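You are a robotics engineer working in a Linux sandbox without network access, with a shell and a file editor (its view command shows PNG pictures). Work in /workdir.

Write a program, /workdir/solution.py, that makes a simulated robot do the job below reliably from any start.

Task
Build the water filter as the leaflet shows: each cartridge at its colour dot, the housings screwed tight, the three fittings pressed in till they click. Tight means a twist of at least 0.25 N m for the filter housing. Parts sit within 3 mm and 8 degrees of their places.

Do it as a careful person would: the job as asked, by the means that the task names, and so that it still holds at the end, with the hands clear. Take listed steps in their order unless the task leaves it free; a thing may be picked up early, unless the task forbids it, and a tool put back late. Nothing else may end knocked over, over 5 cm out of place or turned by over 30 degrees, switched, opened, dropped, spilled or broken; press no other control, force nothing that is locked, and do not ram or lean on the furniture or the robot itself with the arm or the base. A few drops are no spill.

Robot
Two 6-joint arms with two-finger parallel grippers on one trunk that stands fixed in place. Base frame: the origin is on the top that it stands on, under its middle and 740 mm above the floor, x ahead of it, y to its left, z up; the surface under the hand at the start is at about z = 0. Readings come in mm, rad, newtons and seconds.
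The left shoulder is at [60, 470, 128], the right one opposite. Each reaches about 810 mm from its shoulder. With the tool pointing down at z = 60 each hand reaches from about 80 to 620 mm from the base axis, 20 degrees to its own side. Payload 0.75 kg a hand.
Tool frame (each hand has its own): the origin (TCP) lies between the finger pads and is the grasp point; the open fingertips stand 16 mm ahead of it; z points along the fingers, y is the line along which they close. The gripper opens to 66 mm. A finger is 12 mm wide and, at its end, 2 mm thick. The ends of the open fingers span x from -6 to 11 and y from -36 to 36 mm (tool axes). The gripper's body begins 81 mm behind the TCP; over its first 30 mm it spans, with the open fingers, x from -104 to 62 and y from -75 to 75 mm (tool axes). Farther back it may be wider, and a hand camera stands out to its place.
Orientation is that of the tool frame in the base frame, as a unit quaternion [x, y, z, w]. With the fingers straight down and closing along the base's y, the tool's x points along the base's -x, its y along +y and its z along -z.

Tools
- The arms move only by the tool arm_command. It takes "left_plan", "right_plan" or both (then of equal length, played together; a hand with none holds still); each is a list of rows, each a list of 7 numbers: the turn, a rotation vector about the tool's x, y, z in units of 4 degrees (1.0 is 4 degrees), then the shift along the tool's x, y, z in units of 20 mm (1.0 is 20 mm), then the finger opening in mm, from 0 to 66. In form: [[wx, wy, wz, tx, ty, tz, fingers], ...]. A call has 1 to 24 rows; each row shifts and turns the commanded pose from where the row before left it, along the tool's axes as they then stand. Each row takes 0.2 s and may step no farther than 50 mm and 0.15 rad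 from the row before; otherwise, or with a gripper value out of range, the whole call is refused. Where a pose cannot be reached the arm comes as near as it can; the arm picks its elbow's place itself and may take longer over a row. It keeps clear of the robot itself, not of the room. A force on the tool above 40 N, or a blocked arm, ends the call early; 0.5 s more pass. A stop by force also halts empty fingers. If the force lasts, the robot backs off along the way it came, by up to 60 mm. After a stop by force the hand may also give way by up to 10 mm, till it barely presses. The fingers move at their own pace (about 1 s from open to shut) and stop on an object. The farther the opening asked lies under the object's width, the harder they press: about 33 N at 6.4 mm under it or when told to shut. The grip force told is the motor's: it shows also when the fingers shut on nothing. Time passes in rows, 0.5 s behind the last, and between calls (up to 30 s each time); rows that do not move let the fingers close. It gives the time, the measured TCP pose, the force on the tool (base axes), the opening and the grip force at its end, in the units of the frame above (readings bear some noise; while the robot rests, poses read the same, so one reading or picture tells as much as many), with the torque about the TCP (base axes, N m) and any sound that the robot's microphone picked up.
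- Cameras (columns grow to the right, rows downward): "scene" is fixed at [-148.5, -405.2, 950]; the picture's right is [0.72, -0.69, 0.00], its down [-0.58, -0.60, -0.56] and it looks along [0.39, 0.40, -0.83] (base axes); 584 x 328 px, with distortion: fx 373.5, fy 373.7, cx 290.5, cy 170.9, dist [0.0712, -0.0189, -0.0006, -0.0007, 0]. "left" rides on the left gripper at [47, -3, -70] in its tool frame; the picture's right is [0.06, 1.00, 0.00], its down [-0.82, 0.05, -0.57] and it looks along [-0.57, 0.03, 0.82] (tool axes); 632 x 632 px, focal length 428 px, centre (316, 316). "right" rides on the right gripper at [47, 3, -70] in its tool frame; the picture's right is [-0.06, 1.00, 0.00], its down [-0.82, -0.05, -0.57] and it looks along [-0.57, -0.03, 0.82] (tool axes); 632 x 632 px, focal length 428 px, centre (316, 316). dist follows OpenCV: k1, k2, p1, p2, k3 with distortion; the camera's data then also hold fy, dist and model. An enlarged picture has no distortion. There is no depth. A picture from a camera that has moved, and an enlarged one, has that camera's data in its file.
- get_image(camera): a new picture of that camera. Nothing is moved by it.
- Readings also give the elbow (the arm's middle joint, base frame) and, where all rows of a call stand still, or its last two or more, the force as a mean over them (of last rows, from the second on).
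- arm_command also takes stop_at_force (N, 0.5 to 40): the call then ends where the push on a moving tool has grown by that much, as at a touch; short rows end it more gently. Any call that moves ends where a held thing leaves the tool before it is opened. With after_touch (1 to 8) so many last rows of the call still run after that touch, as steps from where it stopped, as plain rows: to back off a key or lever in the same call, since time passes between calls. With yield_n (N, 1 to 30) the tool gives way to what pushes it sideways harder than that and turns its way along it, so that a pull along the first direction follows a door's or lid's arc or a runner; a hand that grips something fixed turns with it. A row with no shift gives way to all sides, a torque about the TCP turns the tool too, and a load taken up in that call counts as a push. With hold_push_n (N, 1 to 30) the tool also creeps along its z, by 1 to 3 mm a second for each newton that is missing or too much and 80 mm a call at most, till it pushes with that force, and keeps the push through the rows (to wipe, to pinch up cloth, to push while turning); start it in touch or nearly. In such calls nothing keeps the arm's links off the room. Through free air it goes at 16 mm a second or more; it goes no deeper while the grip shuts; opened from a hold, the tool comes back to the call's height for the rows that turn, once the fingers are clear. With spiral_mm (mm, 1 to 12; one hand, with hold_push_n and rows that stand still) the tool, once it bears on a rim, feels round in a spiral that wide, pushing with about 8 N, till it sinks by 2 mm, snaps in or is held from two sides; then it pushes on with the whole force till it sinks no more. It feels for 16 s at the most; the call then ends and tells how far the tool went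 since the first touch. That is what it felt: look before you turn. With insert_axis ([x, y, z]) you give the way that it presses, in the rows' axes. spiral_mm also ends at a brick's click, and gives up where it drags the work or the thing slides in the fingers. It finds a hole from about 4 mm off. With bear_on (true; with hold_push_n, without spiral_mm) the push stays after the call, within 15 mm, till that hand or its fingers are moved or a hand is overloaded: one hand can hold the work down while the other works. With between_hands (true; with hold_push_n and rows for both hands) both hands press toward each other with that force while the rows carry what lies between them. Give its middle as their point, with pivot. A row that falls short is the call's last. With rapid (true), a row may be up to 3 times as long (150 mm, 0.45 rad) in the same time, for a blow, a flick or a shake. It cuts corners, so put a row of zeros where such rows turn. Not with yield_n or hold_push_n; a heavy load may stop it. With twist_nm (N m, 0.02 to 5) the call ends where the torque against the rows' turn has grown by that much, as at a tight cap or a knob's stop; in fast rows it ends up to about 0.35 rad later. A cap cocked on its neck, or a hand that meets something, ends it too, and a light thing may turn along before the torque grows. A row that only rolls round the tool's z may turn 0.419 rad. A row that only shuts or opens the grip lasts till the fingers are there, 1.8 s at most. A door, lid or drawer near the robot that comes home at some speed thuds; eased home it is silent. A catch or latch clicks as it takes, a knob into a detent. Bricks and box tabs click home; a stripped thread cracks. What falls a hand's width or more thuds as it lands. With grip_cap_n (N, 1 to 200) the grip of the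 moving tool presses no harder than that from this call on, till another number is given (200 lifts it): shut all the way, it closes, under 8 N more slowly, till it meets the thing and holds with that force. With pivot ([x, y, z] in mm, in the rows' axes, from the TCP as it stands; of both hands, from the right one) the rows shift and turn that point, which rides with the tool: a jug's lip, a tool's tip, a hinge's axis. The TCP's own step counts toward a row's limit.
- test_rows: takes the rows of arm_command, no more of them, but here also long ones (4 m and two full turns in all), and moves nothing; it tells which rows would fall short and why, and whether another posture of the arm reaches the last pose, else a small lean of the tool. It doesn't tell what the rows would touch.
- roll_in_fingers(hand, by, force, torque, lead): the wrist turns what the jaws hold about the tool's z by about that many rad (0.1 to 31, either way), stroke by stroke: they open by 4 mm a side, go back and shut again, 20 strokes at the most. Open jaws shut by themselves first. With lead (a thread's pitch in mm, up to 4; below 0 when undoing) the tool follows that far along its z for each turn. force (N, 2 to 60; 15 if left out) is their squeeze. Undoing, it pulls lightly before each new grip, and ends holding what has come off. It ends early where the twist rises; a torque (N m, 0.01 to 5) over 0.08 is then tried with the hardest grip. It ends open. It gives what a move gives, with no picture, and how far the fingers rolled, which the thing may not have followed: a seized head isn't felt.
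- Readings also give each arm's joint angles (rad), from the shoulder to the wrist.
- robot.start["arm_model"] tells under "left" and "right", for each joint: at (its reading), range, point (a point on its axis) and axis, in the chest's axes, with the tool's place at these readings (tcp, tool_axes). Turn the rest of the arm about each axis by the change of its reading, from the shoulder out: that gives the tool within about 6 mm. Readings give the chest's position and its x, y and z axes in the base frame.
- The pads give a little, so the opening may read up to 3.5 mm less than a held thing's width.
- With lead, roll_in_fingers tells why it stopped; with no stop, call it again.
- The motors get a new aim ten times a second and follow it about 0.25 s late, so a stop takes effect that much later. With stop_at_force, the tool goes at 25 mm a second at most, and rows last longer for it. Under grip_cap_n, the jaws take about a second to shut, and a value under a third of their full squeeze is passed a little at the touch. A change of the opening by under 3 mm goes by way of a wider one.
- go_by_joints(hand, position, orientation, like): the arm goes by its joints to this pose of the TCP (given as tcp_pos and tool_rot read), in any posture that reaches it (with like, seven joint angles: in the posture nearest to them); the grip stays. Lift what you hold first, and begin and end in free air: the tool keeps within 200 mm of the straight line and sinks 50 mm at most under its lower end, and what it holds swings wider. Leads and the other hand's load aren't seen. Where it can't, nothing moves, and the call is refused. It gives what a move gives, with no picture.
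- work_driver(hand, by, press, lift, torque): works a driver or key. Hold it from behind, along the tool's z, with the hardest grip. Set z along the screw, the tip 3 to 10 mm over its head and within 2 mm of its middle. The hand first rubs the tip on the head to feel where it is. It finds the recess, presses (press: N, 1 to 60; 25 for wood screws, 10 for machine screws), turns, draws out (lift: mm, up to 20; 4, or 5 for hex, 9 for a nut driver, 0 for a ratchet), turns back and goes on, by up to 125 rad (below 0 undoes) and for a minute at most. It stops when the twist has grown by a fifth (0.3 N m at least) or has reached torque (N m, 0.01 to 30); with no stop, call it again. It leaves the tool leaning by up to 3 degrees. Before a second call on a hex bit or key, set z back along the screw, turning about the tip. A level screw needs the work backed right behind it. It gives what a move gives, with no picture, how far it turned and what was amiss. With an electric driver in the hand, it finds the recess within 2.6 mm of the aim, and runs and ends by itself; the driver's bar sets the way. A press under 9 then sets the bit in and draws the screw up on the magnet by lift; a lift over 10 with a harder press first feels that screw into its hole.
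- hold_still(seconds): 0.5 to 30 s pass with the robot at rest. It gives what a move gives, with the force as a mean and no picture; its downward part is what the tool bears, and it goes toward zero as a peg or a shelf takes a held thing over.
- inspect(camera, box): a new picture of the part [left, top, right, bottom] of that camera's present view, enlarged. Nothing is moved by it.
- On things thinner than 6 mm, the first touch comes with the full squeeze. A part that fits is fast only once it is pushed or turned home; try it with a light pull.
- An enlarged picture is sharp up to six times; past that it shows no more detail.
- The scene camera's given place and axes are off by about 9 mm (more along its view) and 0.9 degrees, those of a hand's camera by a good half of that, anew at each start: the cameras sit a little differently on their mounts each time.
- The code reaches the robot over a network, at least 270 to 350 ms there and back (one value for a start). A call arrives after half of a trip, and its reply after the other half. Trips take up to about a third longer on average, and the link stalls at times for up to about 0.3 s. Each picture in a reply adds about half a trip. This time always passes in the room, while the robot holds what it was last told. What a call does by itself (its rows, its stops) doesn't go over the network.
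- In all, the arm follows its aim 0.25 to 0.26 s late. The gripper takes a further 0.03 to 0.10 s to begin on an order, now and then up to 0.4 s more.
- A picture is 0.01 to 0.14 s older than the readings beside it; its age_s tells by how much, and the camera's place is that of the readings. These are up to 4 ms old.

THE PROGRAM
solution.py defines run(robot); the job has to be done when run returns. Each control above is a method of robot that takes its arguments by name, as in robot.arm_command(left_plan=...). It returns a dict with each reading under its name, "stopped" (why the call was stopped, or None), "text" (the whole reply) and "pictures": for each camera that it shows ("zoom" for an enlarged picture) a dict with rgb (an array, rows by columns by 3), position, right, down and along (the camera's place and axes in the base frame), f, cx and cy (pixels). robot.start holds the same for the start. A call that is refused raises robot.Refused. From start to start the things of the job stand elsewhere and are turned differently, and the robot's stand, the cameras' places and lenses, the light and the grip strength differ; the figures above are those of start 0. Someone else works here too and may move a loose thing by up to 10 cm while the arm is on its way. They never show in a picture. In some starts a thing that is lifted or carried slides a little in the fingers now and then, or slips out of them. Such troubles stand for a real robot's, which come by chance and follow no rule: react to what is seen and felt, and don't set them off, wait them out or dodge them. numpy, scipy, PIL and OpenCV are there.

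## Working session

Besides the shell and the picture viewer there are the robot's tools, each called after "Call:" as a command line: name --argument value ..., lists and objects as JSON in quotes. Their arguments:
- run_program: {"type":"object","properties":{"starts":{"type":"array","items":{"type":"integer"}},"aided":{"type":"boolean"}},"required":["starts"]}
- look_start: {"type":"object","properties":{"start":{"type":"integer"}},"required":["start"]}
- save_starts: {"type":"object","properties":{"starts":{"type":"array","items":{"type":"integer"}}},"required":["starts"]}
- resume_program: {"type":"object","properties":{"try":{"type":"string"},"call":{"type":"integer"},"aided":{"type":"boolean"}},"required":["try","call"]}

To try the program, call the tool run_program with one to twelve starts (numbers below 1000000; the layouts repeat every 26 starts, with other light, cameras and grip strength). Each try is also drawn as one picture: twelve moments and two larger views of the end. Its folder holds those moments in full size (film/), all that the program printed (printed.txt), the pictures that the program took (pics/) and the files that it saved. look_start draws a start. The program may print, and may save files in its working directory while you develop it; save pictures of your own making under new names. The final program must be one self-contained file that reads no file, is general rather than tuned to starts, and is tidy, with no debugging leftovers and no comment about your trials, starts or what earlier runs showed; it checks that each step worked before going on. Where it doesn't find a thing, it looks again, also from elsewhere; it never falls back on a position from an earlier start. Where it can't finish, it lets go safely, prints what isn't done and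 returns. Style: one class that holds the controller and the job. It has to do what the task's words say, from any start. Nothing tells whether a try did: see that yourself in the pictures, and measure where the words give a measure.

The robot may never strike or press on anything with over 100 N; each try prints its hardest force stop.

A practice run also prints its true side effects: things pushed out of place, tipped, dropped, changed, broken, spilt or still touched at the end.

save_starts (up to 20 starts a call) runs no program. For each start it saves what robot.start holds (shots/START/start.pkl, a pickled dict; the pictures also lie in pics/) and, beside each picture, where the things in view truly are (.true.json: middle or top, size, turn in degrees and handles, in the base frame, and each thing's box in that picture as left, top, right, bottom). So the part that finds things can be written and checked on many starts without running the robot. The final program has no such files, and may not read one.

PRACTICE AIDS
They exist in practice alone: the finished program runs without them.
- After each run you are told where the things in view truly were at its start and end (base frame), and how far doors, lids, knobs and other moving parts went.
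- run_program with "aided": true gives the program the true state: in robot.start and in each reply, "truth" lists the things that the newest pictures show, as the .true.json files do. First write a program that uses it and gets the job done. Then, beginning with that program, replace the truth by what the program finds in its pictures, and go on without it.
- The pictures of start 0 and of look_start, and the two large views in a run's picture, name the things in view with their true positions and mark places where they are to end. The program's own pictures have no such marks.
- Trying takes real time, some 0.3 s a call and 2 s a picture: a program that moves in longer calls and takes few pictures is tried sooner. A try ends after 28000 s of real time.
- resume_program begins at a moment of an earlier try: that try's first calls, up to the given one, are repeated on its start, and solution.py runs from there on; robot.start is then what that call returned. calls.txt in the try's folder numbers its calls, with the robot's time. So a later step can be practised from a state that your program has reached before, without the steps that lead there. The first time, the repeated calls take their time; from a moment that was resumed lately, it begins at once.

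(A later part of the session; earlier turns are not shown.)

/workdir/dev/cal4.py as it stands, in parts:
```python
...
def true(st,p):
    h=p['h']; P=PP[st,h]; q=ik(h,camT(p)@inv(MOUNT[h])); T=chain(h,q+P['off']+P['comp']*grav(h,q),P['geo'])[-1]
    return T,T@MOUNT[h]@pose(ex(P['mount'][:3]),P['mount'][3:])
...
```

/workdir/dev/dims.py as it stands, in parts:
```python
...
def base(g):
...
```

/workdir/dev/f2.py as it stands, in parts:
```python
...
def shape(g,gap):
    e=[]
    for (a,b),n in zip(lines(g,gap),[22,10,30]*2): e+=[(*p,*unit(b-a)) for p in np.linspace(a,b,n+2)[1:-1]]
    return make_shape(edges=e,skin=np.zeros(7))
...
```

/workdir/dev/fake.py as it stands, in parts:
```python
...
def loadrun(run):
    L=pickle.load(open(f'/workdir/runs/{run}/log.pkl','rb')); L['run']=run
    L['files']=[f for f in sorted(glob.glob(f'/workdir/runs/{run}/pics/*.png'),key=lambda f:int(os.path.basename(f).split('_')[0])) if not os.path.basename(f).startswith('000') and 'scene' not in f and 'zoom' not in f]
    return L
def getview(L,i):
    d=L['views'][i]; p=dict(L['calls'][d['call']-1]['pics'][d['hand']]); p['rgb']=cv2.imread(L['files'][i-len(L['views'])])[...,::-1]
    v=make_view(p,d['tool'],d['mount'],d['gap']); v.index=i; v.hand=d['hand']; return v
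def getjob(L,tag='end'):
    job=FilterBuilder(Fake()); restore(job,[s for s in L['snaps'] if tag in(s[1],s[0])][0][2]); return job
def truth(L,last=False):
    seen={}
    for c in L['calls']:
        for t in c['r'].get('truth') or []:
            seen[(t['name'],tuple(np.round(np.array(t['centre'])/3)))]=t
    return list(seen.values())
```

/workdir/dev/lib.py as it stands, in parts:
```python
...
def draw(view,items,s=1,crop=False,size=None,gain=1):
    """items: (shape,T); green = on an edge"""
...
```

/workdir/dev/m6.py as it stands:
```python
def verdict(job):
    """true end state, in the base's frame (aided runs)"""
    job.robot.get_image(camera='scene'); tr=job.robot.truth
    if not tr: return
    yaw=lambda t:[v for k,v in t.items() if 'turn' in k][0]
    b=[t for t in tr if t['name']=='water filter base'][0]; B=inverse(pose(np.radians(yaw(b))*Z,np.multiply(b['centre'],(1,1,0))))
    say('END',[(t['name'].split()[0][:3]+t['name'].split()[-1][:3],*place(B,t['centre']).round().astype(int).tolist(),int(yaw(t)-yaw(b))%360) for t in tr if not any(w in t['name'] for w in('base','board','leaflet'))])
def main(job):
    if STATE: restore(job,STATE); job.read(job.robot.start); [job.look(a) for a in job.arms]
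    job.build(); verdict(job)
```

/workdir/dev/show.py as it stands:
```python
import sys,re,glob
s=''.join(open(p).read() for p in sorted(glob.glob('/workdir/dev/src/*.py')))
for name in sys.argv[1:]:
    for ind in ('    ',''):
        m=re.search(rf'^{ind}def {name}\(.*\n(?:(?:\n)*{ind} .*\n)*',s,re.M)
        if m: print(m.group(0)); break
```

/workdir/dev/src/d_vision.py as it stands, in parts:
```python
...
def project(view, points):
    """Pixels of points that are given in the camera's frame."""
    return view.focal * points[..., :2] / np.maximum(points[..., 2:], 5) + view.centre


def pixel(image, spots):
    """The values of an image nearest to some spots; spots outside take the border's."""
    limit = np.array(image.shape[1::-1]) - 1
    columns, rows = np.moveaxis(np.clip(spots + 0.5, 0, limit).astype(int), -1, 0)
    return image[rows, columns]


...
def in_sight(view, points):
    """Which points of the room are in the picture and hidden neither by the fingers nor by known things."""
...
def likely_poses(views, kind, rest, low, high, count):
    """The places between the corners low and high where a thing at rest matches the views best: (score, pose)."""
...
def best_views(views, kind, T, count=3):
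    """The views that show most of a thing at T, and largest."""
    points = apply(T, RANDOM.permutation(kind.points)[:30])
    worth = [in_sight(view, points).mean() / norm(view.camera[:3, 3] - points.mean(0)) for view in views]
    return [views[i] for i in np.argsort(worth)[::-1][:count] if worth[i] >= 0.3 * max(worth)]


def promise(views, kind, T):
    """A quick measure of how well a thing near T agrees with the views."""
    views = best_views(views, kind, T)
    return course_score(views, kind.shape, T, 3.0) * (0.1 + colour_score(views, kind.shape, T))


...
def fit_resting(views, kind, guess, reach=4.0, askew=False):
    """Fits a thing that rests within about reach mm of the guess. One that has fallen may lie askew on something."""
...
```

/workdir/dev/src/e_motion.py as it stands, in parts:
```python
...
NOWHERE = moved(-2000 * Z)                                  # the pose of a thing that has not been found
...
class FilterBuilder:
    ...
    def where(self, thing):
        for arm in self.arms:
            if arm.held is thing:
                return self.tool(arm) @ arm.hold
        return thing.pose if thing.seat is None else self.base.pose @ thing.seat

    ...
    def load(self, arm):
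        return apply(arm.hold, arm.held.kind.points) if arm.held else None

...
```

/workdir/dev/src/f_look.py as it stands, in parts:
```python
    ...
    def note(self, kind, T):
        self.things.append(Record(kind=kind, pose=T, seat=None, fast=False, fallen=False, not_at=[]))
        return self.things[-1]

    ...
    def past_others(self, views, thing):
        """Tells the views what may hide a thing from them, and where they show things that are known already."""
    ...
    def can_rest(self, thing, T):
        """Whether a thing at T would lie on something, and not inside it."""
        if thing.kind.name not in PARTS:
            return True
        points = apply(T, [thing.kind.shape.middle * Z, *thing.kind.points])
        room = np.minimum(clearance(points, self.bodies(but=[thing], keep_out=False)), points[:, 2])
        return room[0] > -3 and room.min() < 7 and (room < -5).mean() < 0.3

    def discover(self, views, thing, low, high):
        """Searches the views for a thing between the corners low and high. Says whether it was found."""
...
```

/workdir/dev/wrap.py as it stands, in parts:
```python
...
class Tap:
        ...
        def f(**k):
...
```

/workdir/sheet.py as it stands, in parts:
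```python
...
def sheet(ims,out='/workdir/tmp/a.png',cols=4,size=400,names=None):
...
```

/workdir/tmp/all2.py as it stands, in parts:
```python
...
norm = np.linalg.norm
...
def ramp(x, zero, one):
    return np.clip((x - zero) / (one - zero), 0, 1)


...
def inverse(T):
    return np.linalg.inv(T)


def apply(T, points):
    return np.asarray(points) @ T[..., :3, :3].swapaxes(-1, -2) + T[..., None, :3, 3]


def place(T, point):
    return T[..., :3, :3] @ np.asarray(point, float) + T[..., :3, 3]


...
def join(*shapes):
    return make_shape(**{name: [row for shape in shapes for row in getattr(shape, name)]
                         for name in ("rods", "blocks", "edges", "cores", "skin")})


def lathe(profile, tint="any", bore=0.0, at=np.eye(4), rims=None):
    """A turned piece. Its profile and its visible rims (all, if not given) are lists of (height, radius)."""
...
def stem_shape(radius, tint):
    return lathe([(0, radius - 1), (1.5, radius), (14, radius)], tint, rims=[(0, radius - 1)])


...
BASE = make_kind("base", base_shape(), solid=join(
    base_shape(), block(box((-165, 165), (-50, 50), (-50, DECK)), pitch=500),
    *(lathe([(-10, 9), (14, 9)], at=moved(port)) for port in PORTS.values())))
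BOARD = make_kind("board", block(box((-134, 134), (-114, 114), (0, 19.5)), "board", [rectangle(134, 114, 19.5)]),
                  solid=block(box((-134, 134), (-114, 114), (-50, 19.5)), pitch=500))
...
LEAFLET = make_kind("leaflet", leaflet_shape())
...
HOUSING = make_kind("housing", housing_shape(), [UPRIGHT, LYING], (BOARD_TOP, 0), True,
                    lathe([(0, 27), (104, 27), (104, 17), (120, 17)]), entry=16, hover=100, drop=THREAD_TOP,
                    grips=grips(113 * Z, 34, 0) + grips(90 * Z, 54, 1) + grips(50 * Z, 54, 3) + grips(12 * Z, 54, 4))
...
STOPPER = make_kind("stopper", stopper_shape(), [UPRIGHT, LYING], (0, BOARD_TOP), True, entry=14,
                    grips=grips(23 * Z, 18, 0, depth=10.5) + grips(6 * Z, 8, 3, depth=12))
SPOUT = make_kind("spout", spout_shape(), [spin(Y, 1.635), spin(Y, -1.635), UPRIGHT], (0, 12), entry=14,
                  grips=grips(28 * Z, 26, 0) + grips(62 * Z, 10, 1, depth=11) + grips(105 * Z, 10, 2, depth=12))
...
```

```bash
cd /workdir/dev; cat fake.py vf.py s8.py
```

```text
"""kinematic stand-in for the robot, to try code paths offline"""
import os; os.environ['PARTS']='abcdefghijk'
from lib import *
import lib
exec(open('/workdir/dev/wrap.py').read(),vars(lib)); from lib import *
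class Fake:
    class Refused(Exception): pass
    def __init__(s):
        s.T={h:pose(np.pi*Y,(340,-170*SIDE[h],240)) for h in SIDE}; s.gap={h:66 for h in SIDE}; s.start=s.reply(); s.rows=0
    def reply(s):
        r=dict(stopped=None,text='')
        for h in SIDE: r.update({h+'_tool_rot':Rotation.from_matrix(s.T[h][:3,:3]).as_quat(),h+'_tcp_pos':s.T[h][:3,3],h+'_finger_gap':s.gap[h],h+'_contact_force':[0]*3,h+'_ft_torque':[0]*3})
        return r
    def arm_command(s,**k):
        for h in SIDE:
            for r in k.get(h+'_plan',[]): s.T[h]=s.T[h]@pose(np.radians(4)*np.array(r[:3]),20*np.array(r[3:6])); s.gap[h]=r[6]; s.rows+=1
        return s.reply()
    def go_by_joints(s,hand,position,orientation,like):
        s.T[hand]=pose(Rotation.from_quat(orientation).as_rotvec(),position); return s.reply()
def loadrun(run):
    L=pickle.load(open(f'/workdir/runs/{run}/log.pkl','rb')); L['run']=run
    L['files']=[f for f in sorted(glob.glob(f'/workdir/runs/{run}/pics/*.png'),key=lambda f:int(os.path.basename(f).split('_')[0])) if not os.path.basename(f).startswith('000') and 'scene' not in f and 'zoom' not in f]
    return L
def getview(L,i):
    d=L['views'][i]; p=dict(L['calls'][d['call']-1]['pics'][d['hand']]); p['rgb']=cv2.imread(L['files'][i-len(L['views'])])[...,::-1]
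    v=make_view(p,d['tool'],d['mount'],d['gap']); v.index=i; v.hand=d['hand']; return v
def getjob(L,tag='end'):
    job=FilterBuilder(Fake()); restore(job,[s for s in L['snaps'] if tag in(s[1],s[0])][0][2]); return job
def truth(L,last=False):
    seen={}
    for c in L['calls']:
        for t in c['r'].get('truth') or []:
            seen[(t['name'],tuple(np.round(np.array(t['centre'])/3)))]=t
    return list(seen.values())
"""vf.py size run:fit,fit run:v12 ..."""
from fake import *
ims=[];names=[];size=int(sys.argv[1])
for a in sys.argv[2:]:
    run,ks=a.split(':'); L=loadrun(run.replace('_','_start'))
    for k in ks.split(','):
        if k[0]=='v': ims.append(np.clip(getview(L,int(k[1:])%len(L['views'])).image[...,::-1],0,255).astype(np.uint8)); names.append(run+':'+k); continue
        full=k.endswith('f'); f=L['fits'][int(k.rstrip('f'))]
        for i in f['views']: ims.append(draw(getview(L,i),[(KINDS[f['kind']].shape,f['pose'])],crop=not full,size=size)); names.append(f'{run}:{k} v{i}')
sheet(ims,cols=min(len(ims),max(1,1600//size)),size=size,names=names)
from fake import *
for s in (2,25):
    job=getjob(pickle.load(open(f'/workdir/tmp/stock{s}.pkl','rb')),'stock'); LOG['events'].clear()
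    todo=[(SEAL,n) for n in NECKS]+list(zip(CARTRIDGES.values(),NECKS))+[(HOUSING,n+5*Z) for n in NECKS]+[(PARTS[n],p) for n,p in PORTS.items()]
    for k,p in todo:
        th=[t for t in job.things if t.kind is k and t.seat is None][0]; t0=time.time()
        E={a.name:job.ending_costs(a,th,moved(p)) for a in job.arms}; t1=time.time(); sh=job.way_out(th)
        try: job.first_grip(th,E,sh)
        except Setback as e: say(e)
        th.seat=moved(p); print(k.name[:4],f'{t1-t0:.0f}s {time.time()-t1:.0f}s',*[e[4:] for e in LOG['events'][-2:]])
```

```bash
cd /workdir/dev; cat > t1.py <<'E'
from fake import *
L=loadrun('027_start3'); job=getjob(L,162)
print([c['r']['truth'][0] for c in L['calls'] if c['r'].get('truth')][0])
for t in job.things: print(t.kind.name, place(job.where(t),t.kind.shape.middle).round(), end='; ')
print([e for e in L['events'] if 'discover seal' in e or e.startswith(('[15','[16')) and 'fit#' in e])
E
python t1.py
```

```text
{'name': 'water filter base', 'centre': [325.0, 7.0, 26.0], 'size': [330.0, 100.0, 52.0], 'yaw': -77.0, 'tilt': 0, 'foot_top_z': [0.0, 52.0]}
base [326.   5.  26.]; leaflet [628.  28. 133.]; board [372. 326.  11.]; board [ 366. -312.   12.]; housing [ 459. -284.   81.]; housing [ 305. -340.   79.]; housing [ 345. -239.   80.]; orange cartridge [366. 473.  49.]; black cartridge [448. 460.  49.]; green cartridge [200. 457.  50.]; seal [ 459. -284.   26.]; seal [307.  88.  31.]; seal [326.   5.  31.]; elbow [173. -48.   8.]; spout [ 128. -263.   15.]; stopper [ 526. -347.   16.]; bar [ 460. -285.   24.]; bar [285. 275.  24.]; bar [370. 275.  24.]; ['[83] discover seal [(0.78, array([ 460., -285.,   23.])), (0.71, array([370., 275.,  26.])), (0.71, array([285., 276.,  27.]))]', '[83] discover seal [(0.77, array([285., 275.,  29.])),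 (0.71, array([370., 275.,  26.])), (0.64, array([ 309., -344.,   22.]))]', '[83] discover seal [(0.71, array([370., 275.,  26.])), (0.65, array([456., 274.,  26.])), (0.59, array([ 350., -238.,   22.]))]', '[155] fit#28 base m0.60 t0.81 q0.74 n1310 [0.1 0.1 0.3] true-[-0.7  2.  -0.3]', '[155] fit#29 seal m0.82 t0.85 q0.77 n192 [ 0.5 -0.6 -0.3] true-[-1.2  2.7  0.5]', '[155] fit#30 seal m0.85 t0.85 q0.77 n190 [ 0.5 -0.6 -0.6] true-[-1.2  2.7  0.7]', '[162] fit#31 seal m0.55 t0.53 q0.42 n89 [-0.2 -1.3  1.3] true-[-134.6  293.    -0.4]', '[162] fit#32 seal m0.73 t0.66 q0.59 n51 [-0.6  2.  -5.4] true-[-133.9  291.     5. ]', '[162] fit#33 seal m0.75 t0.68 q0.63 n47 [ 0.  -0.1  0.1] true-[-134.   291.1    4.9]', '[166] fit#34 seal m0.52 t0.57 q0.47 n65 [0.3 0.5 1.2] true-[-134.2  290.5    3.8]', '[166] fit#35 seal m0.55 t0.62 q0.58 n63 [-0.3 -0.8 -0.9] true-[-134.   291.4    4.7]', '[166] fit#36 seal m0.55 t0.62 q0.58 n63 [-0.3 -0.8 -0.9] true-[-134.   291.4    4.7]', '[188] discover seal []', '[194] discover seal [(0.66, array([ 309., -344.,   22.])), (0.32, array([ 352., -266.,   22.]))]', '[219] discover seal []', '[225] discover seal [(0.74, array([ 346., -239.,   22.])), (0.45, array([ 133., -499.,    2.]))]', '[251] discover seal []', '[257] discover seal []', '[294] discover seal []', '[328] discover seal [(0.34, array([175.,  36.,   3.]))]', '[363] discover seal []', '[369] discover seal [(0.5, array([ 117., -115.,    2.])), (0.43, array([ -9., -28.,   2.])), (0.37, array([ 22., -11.,   2.]))]', '[397] discover seal []', '[404] discover seal [(0.52, array([-16., -14.,   2.]))]', '[409] discover seal [(0.52, array([28., 43.,  2.]))]']
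```

```bash
cd /workdir/dev; sed -i "s/yaw=lambda t:.*/yaw=lambda t:t['yaw']/" m6.py; cat > t1.py <<'E'
from fake import *
L=loadrun('027_start8'); job=getjob(L,'before stopper')
print([t for t in truth(L) if t['name'][-3:] in('out','per')])
V=[getview(L,i) for i,v in enumerate(L['views']) if 660<v['call']<=692]
sp=[t for t in job.things if t.kind is SPOUT][0]; st=[t for t in job.things if t.kind is STOPPER][0]
B=best_views(job.past_others(V,sp),SPOUT,sp.pose)
sheet([draw(v,[(SPOUT.shape,sp.pose)],crop=True,size=400) for v in B],cols=3,size=400)
job.past_others(V,st)
for r in STOPPER.rests:
    for s,T in likely_poses(V,STOPPER,r,*job.table,7): f=fit_resting(V,STOPPER,T); print(round(s,2),place(T,STOPPER.shape.middle).round(),job.can_rest(st,T),f.merit,f.count)
E
python t1.py
```

```text
[{'name': 'filter spout', 'centre': [489.0, -47.0, 13.0], 'size': [26.0, 82.0, 166.0], 'yaw': -170.0, 'tilt': 82, 'foot_top_z': [-24.0, 50.0]}, {'name': 'drain stopper', 'centre': [513.0, -49.0, 9.0], 'size': [18.0, 18.0, 32.0], 'yaw': 101.0, 'tilt': 90, 'foot_top_z': [-1.0, 19.0]}]
0.47 [114.  50.  16.] False 0.32373391154383385 77
0.12 [408.  32.  16.] False 0.06503375367247181 61
0.12 [489. -55.  16.] True 0.05505656482603054 175
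0.11 [261.  68.  16.] False 0.036873598552932804 128
0.11 [177.  65.  16.] False 0.04239297801483113 135
0.37 [123.  56.  36.] False 0.3854672313957105 117
0.17 [492. -46.   9.] True 0.0351179486881876 185
0.15 [111.  53.   9.] False 0.02584757319613108 20
0.13 [516. -43.   9.] True 0.0432429697545142 181
0.2 [114.  59.  29.] True 0.08632091461680579 137
0.17 [120.  41.  29.] True 0.03362975372477846 143
0.11 [483. -61.  29.] False 0.023179304768552837 186
0.11 [507. -43.  29.] True 0.006969871981247671 178
```

View /workdir/tmp/a.png

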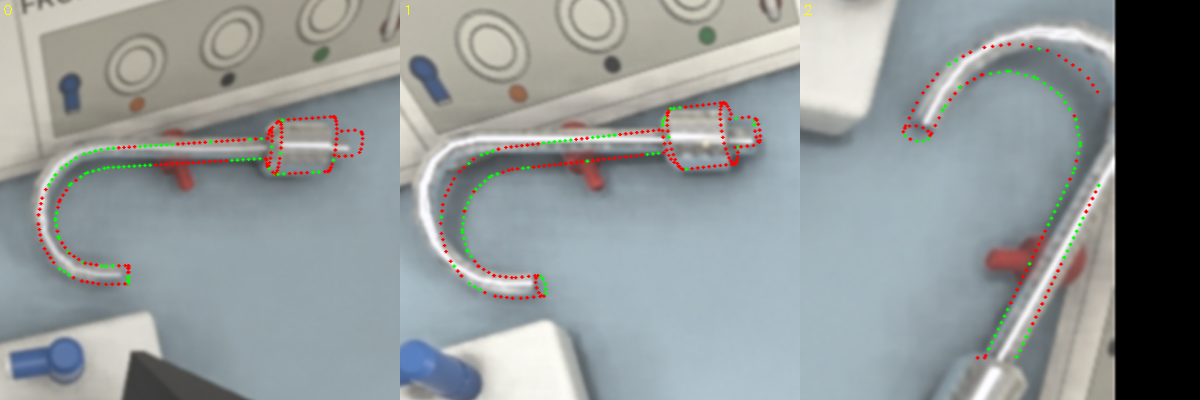

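```bash
cd /workdir/dev; ls -d ../runs/*start1[23] ../runs/*start1[178]; cat > t1.py <<'E'
from fake import *
import json
for s in range(26):
    T={}
    for f in glob.glob(f'/workdir/shots/{s}/pics/*.true.json'):
        j=json.load(open(f)); j=j['things'] if isinstance(j,dict) and 'things' in j else j
        for t in (j if isinstance(j,list) else list(j.values())[0]): T[t['name'],tuple(t['centre'])]=t
    print(s,*[f"{t['name'].split()[-1][:4]}{[int(c) for c in t['centre']]}{int(t['yaw'])}/{t['tilt']}".replace(' ','') for t in T.values() if t['name'].split()[-1] in('base','spout','stopper','elbow') or t['tilt']>3 and 'leaf' not in t['name']])
E
python t1.py
```

```text
../runs/011_start11
../runs/011_start12
../runs/011_start17
../runs/012_start11
../runs/012_start12
../runs/012_start13
../runs/012_start17
../runs/013_start17
0 base[303,78,26]5/0 elbo[329,-119,8]63/90 spou[194,-92,10]101/94
1 base[345,6,26]68/0 elbo[560,-370,8]-18/90 spou[255,-450,10]4/94 stop[460,-480,16]-30/0
2 base[303,52,26]-65/0 spou[266,-368,25]59/90 stop[76,-294,16]84/0
3 base[325,7,26]-77/0 elbo[172,-47,8]-68/90 spou[123,-262,10]102/94 stop[528,-343,16]-16/0
4 base[263,65,26]150/0 elbo[392,-453,8]143/90 spou[562,-406,10]31/94 stop[423,-390,16]3/0
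5 base[331,104,26]-15/0 elbo[246,-441,8]141/90 spou[470,-446,10]-162/94 stop[313,-23,16]-129/0
6 base[285,-1,26]177/0 elbo[222,-141,8]-22/90 spou[644,-387,10]172/94 stop[158,-100,16]152/0
7 base[323,-93,26]-170/0 spou[539,-285,10]88/94 stop[83,-289,16]121/0
8 base[270,27,26]-166/0 elbo[105,-222,8]54/90 spou[489,-47,13]-170/82 stop[513,-49,9]101/90
9 base[244,65,26]-34/0 elbo[312,-107,8]-131/90 spou[485,-420,10]102/94 stop[460,-66,16]122/0
10 base[256,59,26]10/0 elbo[279,-206,8]-77/90 spou[388,-122,10]16/94
11 base[238,-24,26]-125/0 elbo[600,-362,8]180/90 spou[400,-385,89]-89/2 stop[342,-467,16]-22/0
12 base[177,61,26]73/0 elbo[432,-389,8]-78/90 spou[593,-159,11]58/92 stop[234,-398,16]-138/0
13 base[266,-56,26]-11/0 elbo[104,-209,8]124/90 spou[616,-178,11]81/92 stop[204,-376,16]161/0
14 base[273,28,26]6/0 elbo[481,-462,8]-30/90 spou[263,-552,9]-90/95 stop[179,-230,16]-91/0
15 base[226,12,26]-96/0 elbo[500,-353,8]-12/90 spou[24,-157,10]172/94 stop[362,-466,16]80/0
16 base[339,40,26]38/0 elbo[562,-267,8]-2/90 spou[393,-485,10]-176/94 stop[156,-143,16]16/0
17 base[373,13,26]-87/0 elbo[180,-43,8]149/90 spou[235,-432,19]62/95 stop[464,-99,16]110/0
18 base[253,-34,26]153/0 elbo[601,-300,8]33/90 spou[571,-401,10]92/94 stop[452,-439,16]8/0
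19 base[273,-7,26]-111/0 elbo[602,-267,8]28/90 spou[568,-426,10]49/94 stop[102,-328,16]16/0
20 base[390,-5,26]-87/0 elbo[378,-458,8]-107/90 spou[666,-270,10]118/94 stop[302,-66,16]-177/0
21 base[306,11,26]-125/0 elbo[123,-293,8]112/90 spou[573,-375,10]92/94 stop[470,-174,16]29/0
22 base[256,54,26]-163/0 elbo[604,-425,8]-51/90 spou[330,-112,10]31/94 stop[133,-155,16]-46/0
23 base[261,78,26]6/0 elbo[123,-293,8]-155/90 spou[454,-553,10]66/94 stop[214,-437,16]-78/0
24 base[252,36,26]3/0 elbo[367,-94,8]-56/90 spou[510,-491,10]-9/94 stop[583,-364,16]-44/0
25 base[424,6,26]80/0 elbo[69,-196,8]-104/90 spou[364,-499,10]-175/94 stop[253,-109,16]-152/0
```

```bash
cd /workdir/dev; cat > t1.py <<'E'
from fake import *
ims=[]
for s,p in((12,(593,-159,11)),(13,(616,-178,11))):
    L=loadrun(f'012_start{s}'); V=[]
    for i,d in enumerate(L['views']):
        if d['hand']!='right': continue
        v=getview(L,i); u=project(v,apply(inverse(v.camera),np.array([p],float)))
        if pixel(v.free,u)[0] and (u>40).all() and (u<590).all(): V.append((norm(v.camera[:3,3]-p),v,u[0].astype(int)))
    for _,v,u in sorted(V,key=lambda a:a[0])[:2]:
        ims.append(cv2.getRectSubPix(np.clip(v.image[...,::-1],0,255).astype(np.uint8),(240,240),tuple(map(float,u))))
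sheet(ims,cols=4,size=350)
E
python t1.py
```

```text
(no output)
```

View /workdir/tmp/a.png

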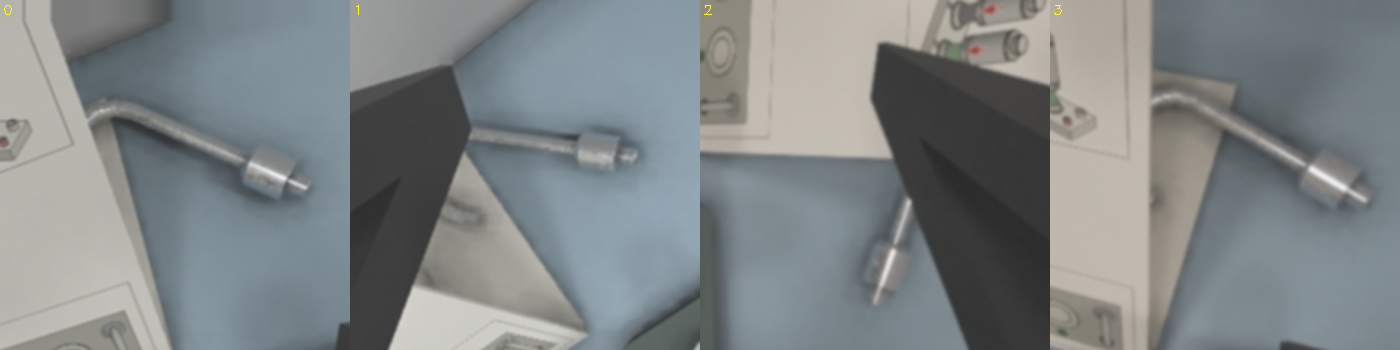

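```bash
cd /workdir/dev; cat s5.py; cat > t1.py <<'E'
from fake import *
for s,p in((12,(593,-159,11)),(13,(616,-178,11))):
    L=loadrun(f'012_start{s}'); job=getjob(L); V=[getview(L,i) for i,d in enumerate(L['views']) if 'survey' in d['by'] and d['hand']=='right']+[getview(L,i) for i,d in enumerate(L['views']) if 'survey' in d['by'] and d['hand']=='left'][:7]
    V=V[:7]+V[-7:]
    job.table=np.array([(-60,-620),(760,620.)]); job.things=[job.base]; job.base.kind=BASE
    for k in (LEAFLET,BOARD,BOARD,HOUSING,HOUSING,HOUSING): job.discover(V,job.note(k,NOWHERE),*job.table)
    sp=job.note(SPOUT,NOWHERE); job.past_others(V,sp); R=[]
    for k,r in enumerate(SPOUT.rests):
        for n,(sc,T) in enumerate(likely_poses(V,SPOUT,r,*job.table,20)): R.append((promise(V,SPOUT,T),k,n,sc,T,job.can_rest(sp,T)))
    R.sort(key=lambda r:-r[0]); print(s)
    for m,(pr,k,n,sc,T,ok) in enumerate(R):
        c=place(T,SPOUT.shape.middle)
        if m<4 or norm(c-p)<60 and k<4: f=fit_resting(V,SPOUT,T); print(m,f'rest{k} #{n} {sc:.2f} prom {pr:.2f}',c.round(),ok,f'{f.merit:.2f} {f.match:.2f}',f.count,place(f.pose,SPOUT.shape.middle).round())
E
python t1.py
```

```text
from fake import *
NAME={'housing':'filter housing'}
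def test(s):
    L=loadrun(f'012_start{s}'); n=len(L['views']); V=[getview(L,i) for i in range(n-14,n)]; tr=truth(L); t0=time.time()
    job=getjob(L); it=iter([V,[],[],[],[],[]]); job.survey=lambda arm:next(it); LOG['events'].clear(); job.take_stock()
    o=f'{s} {time.time()-t0:.0f}s {job.table.ravel()[1:]} '
    for t in job.things:
        if t.kind is BAR: continue
        T=np.array([x['centre'] for x in tr if NAME.get(t.kind.name,t.kind.name.split()[0]) in x['name']]); m=place(t.pose,t.kind.shape.middle)
        d=m-T[norm(T-m,axis=1).argmin()]; o+=f'{t.kind.name[:3]} {norm(d[:2]):.0f},{d[2]:.0f} '
    del job.survey; LOG['snaps'].clear(); snap(job,'stock'); pickle.dump(dict(snaps=LOG['snaps']),open(f'/workdir/tmp/stock{s}.pkl','wb'))
    return o+'\n    '+'\n    '.join(e[13:].replace('array','') for e in LOG['events'][:15] if 'spout' in e or 'stopper' in e)
from multiprocessing import Pool
cv2.setNumThreads(1)
print(*Pool(2).map(test,[int(a) for a in sys.argv[1:]] or (2,8,11,12,13,17,24,25)),sep='\n')
12
0 rest2 #3 0.47 prom 0.47 [ 591. -158.   10.] True 0.66 0.64 345 [ 592. -157.   10.]
1 rest5 #18 0.35 prom 0.45 [  27. -509.   95.] False 0.49 0.46 37 [  26. -510.   96.]
2 rest2 #19 0.38 prom 0.42 [567. -95.  10.] True 0.32 0.29 188 [564. -94.   9.]
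3 rest3 #1 0.49 prom 0.41 [ 363. -176.   22.] True 0.26 0.25 272 [ 364. -171.   27.]
4 rest0 #4 0.43 prom 0.40 [ 606. -101.   10.] True 0.44 0.42 180 [600. -94.   1.]
13
0 rest0 #7 0.42 prom 0.68 [ 87. 502.  10.] False 0.59 0.65 69 [ 81. 507.   8.]
1 rest2 #13 0.42 prom 0.40 [537. -98.  10.] True 0.38 0.35 139 [545. -90.   9.]
2 rest1 #5 0.48 prom 0.37 [222. -29.  22.] False 0.22 0.23 649 [220. -28.  23.]
3 rest4 #10 0.43 prom 0.37 [126. 514.  83.] False 0.27 0.27 82 [126. 513.  84.]
```

```bash
cd /workdir/dev; cat > t1.py <<'E'
from fake import *
half=join(stem_shape(6, "any"), lathe([(14, 13), (40, 13), (44, 9)], "grey"), lathe([(44, 4.85), (85, 4.85)], "grey", rims=[]))
def test(s):
    L=loadrun(f'012_start{s}'); job=getjob(L); n=len(L['views']); V=[getview(L,i) for i in range(n-14,n)]
    p=[t['centre'] for t in truth(L) if 'spout' in t['name']][0]
    job.table=np.array([(-60,-620),(760,620.)]); job.things=[job.base]; job.base.kind=BASE
    for k in (LEAFLET,BOARD,BOARD,HOUSING,HOUSING,HOUSING): job.discover(V,job.note(k,NOWHERE),*job.table)
    sp=job.note(SPOUT,NOWHERE); job.past_others(V,sp); o=f'{s}'
    for shape in (SPOUT.shape,half):
        R=[]
        for k,r in enumerate(SPOUT.rests):
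            for n,(sc,T) in enumerate(likely_poses(V,Record(shape=shape,is_round=False),r,*job.table,20)):
                sh=max(in_sight(v,apply(T,SPOUT.points[::8])).mean() for v in best_views(V,SPOUT,T))
                if job.can_rest(sp,T): R.append((promise(V,SPOUT,T)*ramp(sh,0,0.6),k,n,sc,T,sh))
        R.sort(key=lambda r:-r[0]); o+='\n   '
        for m,(pr,k,n,sc,T,sh) in enumerate(R):
            good=norm(place(T,SPOUT.shape.middle)-p)<25
            if m<1 or good: o+=f"{'*'*int(good)}{m} r{k}#{n} s{sc:.2f} p{pr:.2f} v{sh:.1f} m{fit_resting(V,SPOUT,T).merit:.2f} | "
    return o
from multiprocessing import Pool
cv2.setNumThreads(1); print(*Pool(2).map(test,(2,8,11,12,13,17,24,25)),sep='\n')
E
python t1.py
```

```text
2
   *0 r1#0 s0.68 p0.63 v1.0 m0.54 | *1 r1#6 s0.61 p0.43 v1.0 m0.34 | 
   *0 r1#12 s0.37 p0.61 v1.0 m0.54 | 
8
   *0 r3#0 s0.62 p0.47 v1.0 m0.60 | *1 r2#3 s0.53 p0.44 v1.0 m0.62 | *2 r2#2 s0.54 p0.42 v1.0 m0.38 | 
   *0 r2#6 s0.43 p0.51 v1.0 m0.62 | 
11
   *0 r4#0 s0.56 p0.51 v1.0 m0.72 | *1 r5#1 s0.53 p0.48 v1.0 m0.72 | 
   *0 r4#12 s0.55 p0.30 v1.0 m0.72 | 
12
   *0 r2#0 s0.51 p0.44 v0.6 m0.61 | 
   *0 r2#17 s0.37 p0.41 v0.5 m0.59 | 
13
   0 r3#9 s0.48 p0.39 v0.7 m0.27 | 
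   *0 r2#0 s0.46 p0.44 v0.6 m0.51 | 
17
   0 r4#11 s0.38 p0.61 v1.0 m0.31 | *2 r0#0 s0.50 p0.48 v0.8 m0.40 | *3 r1#9 s0.47 p0.41 v1.0 m0.36 | 
   *0 r0#3 s0.41 p0.43 v0.7 m0.37 | 
24
   *0 r0#0 s0.70 p0.58 v1.0 m0.55 | 
   *0 r0#0 s0.49 p0.58 v1.0 m0.55 | 
25
   *0 r0#0 s0.65 p0.52 v1.0 m0.60 | *1 r1#1 s0.53 p0.45 v1.0 m0.59 | 
   0 r1#8 s0.37 p0.25 v1.0 m0.20 | 
```

```bash
cd /workdir/dev; W=130 ./ev 027_8 'fit#| hold \[|discover|offset|SNAP|lowered|gap|proof' | awk -F'[][]' '$2>=416 && $2<=492' | cut -c1-110; for s in 0 5; do ./ev 027_$s | grep -E "proof|turned .* height 5" | tail -8; done
```

```text
[416] base [0.49 -0.25 -0.22]
[416] examined housing [0.07 0.2 -0. 0.17 -0.15 0.19] 0.70 0.75
[416] stroke right 54 22 lean 0.00
[421] base [-0.44 0.21 0.15]
[427] at grip [0.02 -0.05 0.13 0.4 0.29 2.22]
[431] turned 5.35 of 5.35 height 11.45 [0.9 3.4 1.4] [0.1 -0.11 0.11] 53.00
[436] base [-0.1 1.41 -0.15]
[439] at grip [0.06 0.19 -0.12 0.22 0.24 -0.52]
[443] turned 5.35 of 5.35 height 8.89 [0.6 3. -0.8] [0.06 -0.36 0.1] 52.50
[448] base [-0.03 0.96 0.2]
[451] at grip [0.15 0.26 -0.16 0.84 -0.41 -1.49]
[455] turned 5.35 of 5.35 height 6.34 [-0.2 -1.7 -7.1] [0.17 -0.4 0.08] 53.00
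[460] base [0.04 0.69 -0.25]
[462] at grip [0.05 0.2 -0.09 0.13 -0.27 -0.95]
[466] robot: stopped in row 21 (right hand): the torque grew by the amount asked; the commanded pose is now th
[466] turned 2.94 of 5.35 height 5.00 [-2.4 -4.7 0.4] [0.12 -0.2 -0.13] 52.70
[480] base [-1.41 -0.55 0.24]
[485] at grip [0.07 0.05 -0.04 0.35 0.2 -1.37]
[488] robot: stopped in row 3 (right hand): the torque grew by the amount asked; the commanded pose is now the
[488] turned 0.03 of 5.35 height 5.00 [-2.4 -0.9 -0.1] [-0.11 -0.08 -0.5] 52.80
[361] proof 0.05 [1.3 -1.4 1.1] [0.49 0.18 0.47] 52.20
[449] turned 5.61 of 5.61 height 5.96 [2.2 -1.6 0.8] [-0.19 -0.04 0.1] 53.00
[462] turned 2.13 of 5.61 height 5.00 [1.2 -1.1 2.7] [-0.12 0.07 -0.27] 52.40
[463] proof 0.01 [-0.8 1. 2.3] [0.17 0.2 0.05] 52.40
[464] proof 0.06 [0.2 -0.9 -0.3] [0.25 -0.02 0.46] 52.40
[559] turned 3.15 of 5.35 height 5.00 [1.1 0. 0.4] [-0.13 0.1 -0.16] 53.30
[560] proof 0.01 [3.8 -3.1 -0.2] [0.12 0.16 0.13] 53.30
[561] proof 0.06 [1.4 -2.9 -4.1] [-0.07 0.15 0.43] 53.30
[355] proof 0.06 [-0.2 -1.7 3.2] [0.34 0.31 0.77] 53.00
[449] turned 2.91 of 5.35 height 5.00 [-2. -0.8 0.1] [0.14 -0.44 0.07] 52.60
[450] proof 0.01 [0.2 -1.2 -2.7] [0.14 0. 0.12] 52.60
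[451] proof 0.06 [-0.1 -1.6 -1.8] [0.22 -0.15 0.45] 52.70
[548] turned 3.66 of 5.09 height 5.00 [-0.5 0. 0.7] [-0.02 -0.1 -0.03] 52.50
[549] proof 0.01 [5.6 -5.2 -2.5] [0.37 0.53 0.18] 52.50
[550] proof 0.05 [1.6 -4.2 -5.8] [0.04 -0.01 0.44] 52.50
[551] proof 0.07 [3.4 -5.6 -5.] [0.21 0.28 0.46] 52.50
```

```bash
cd /workdir/dev; grep -nE "^[A-Z_, ]+ = " src/a_geo.py | cut -c1-170; python show.py joint_torques sag paced
```

```text
20:X, Y, Z = np.eye(3)
21:ORIGIN = np.zeros(3)
41:    K = np.zeros(turn.shape[:-1] + (4, 4))
43:    K = K - K.swapaxes(-1, -2)
44:    T = np.eye(4) + np.sin(angle) * K + (1 - np.cos(angle)) * (K @ K)
86:    R = T[:3, :3]
108:SIDE = {"left": -1.0, "right": 1.0}
109:MOUNT = {"left": pose((-0.4905, -0.4616, 1.4583), (47.0, -2.75, -70.5)),
111:LINKS = np.array([(0, 0, 0), (0, 0, 0), (59.55, 0, 300), (0, 0, 200), (0, 0, 100), (0, 0, 70), (0, 0, 129.8)])
112:MASSES = (0.8, 0.79, 0.32, 0.41, 0.115, 0.75)
113:MASS_CENTRES = ((0, 0, 0), (20, 0, 206), (0, 0, 106), (0, 0, 51), (0, 0, 47), (-10, 0, 40))
115:JOINT_LOW = np.array([-2.2, -1.45, 0.40, -2.9, 0.3, -2.95])
116:JOINT_HIGH = np.array([2.2, 1.17, 2.85, 2.9, 2.12, 2.95])
117:SAG = np.array([0, 2.4, 2.4, 12, 12, 0]) * 1e-3             # rad per N m of the arm's own weight
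118:PLAY = np.array([6, 11, 7, 2.5, 2, 5]) * 1e-3               # rad by which friction holds a joint behind its aim
119:STIFFNESS = np.array([150.0, 250, 225, 60, 106, 40])        # N m per rad
121:BUILD_SPREAD = np.array([[0.007, 0.007, 0.016, 5, 5, 4], [0.0015, 0.015, 0.0015, 0.5, 0.5, 0.5],
159:        M = spin(Y, -lift - elbow) @ spin(Z, -swing) @ aim
207:            J = sighting.weights @ J.reshape(6, -1) * spread
def joint_torques(build, frames, point, force, upto=6):
    """Torques (N m) that a force at a point puts on the first joints."""
    return np.stack([(np.cross(point - F[..., :3, 3], force) * (F[..., :3, :3] @ axis)).sum(-1) * (j < upto) / 1000
                     for j, (F, axis) in enumerate(zip(frames, build.axes))], -1)

def sag(build, q):
    """How far the joints sink from their aims under the arm's weight."""
    frames = chain(build, q)
    return SAG * sum(joint_torques(build, frames, place(frames[k], MASS_CENTRES[k]), -9.81 * MASSES[k] * Z, k + 1)
                     for k in range(1, 6))

def paced(rows):
    """The shares of a way that are done after each row, with a soft start and end; at full pace it takes rows."""
    count = int(rows + min(2 * np.sqrt(rows), 2)) + 1
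    speed = np.minimum(np.minimum(np.arange(count), np.arange(count)[::-1]) + 1, 3)
    return np.cumsum(speed) / speed.sum()
```

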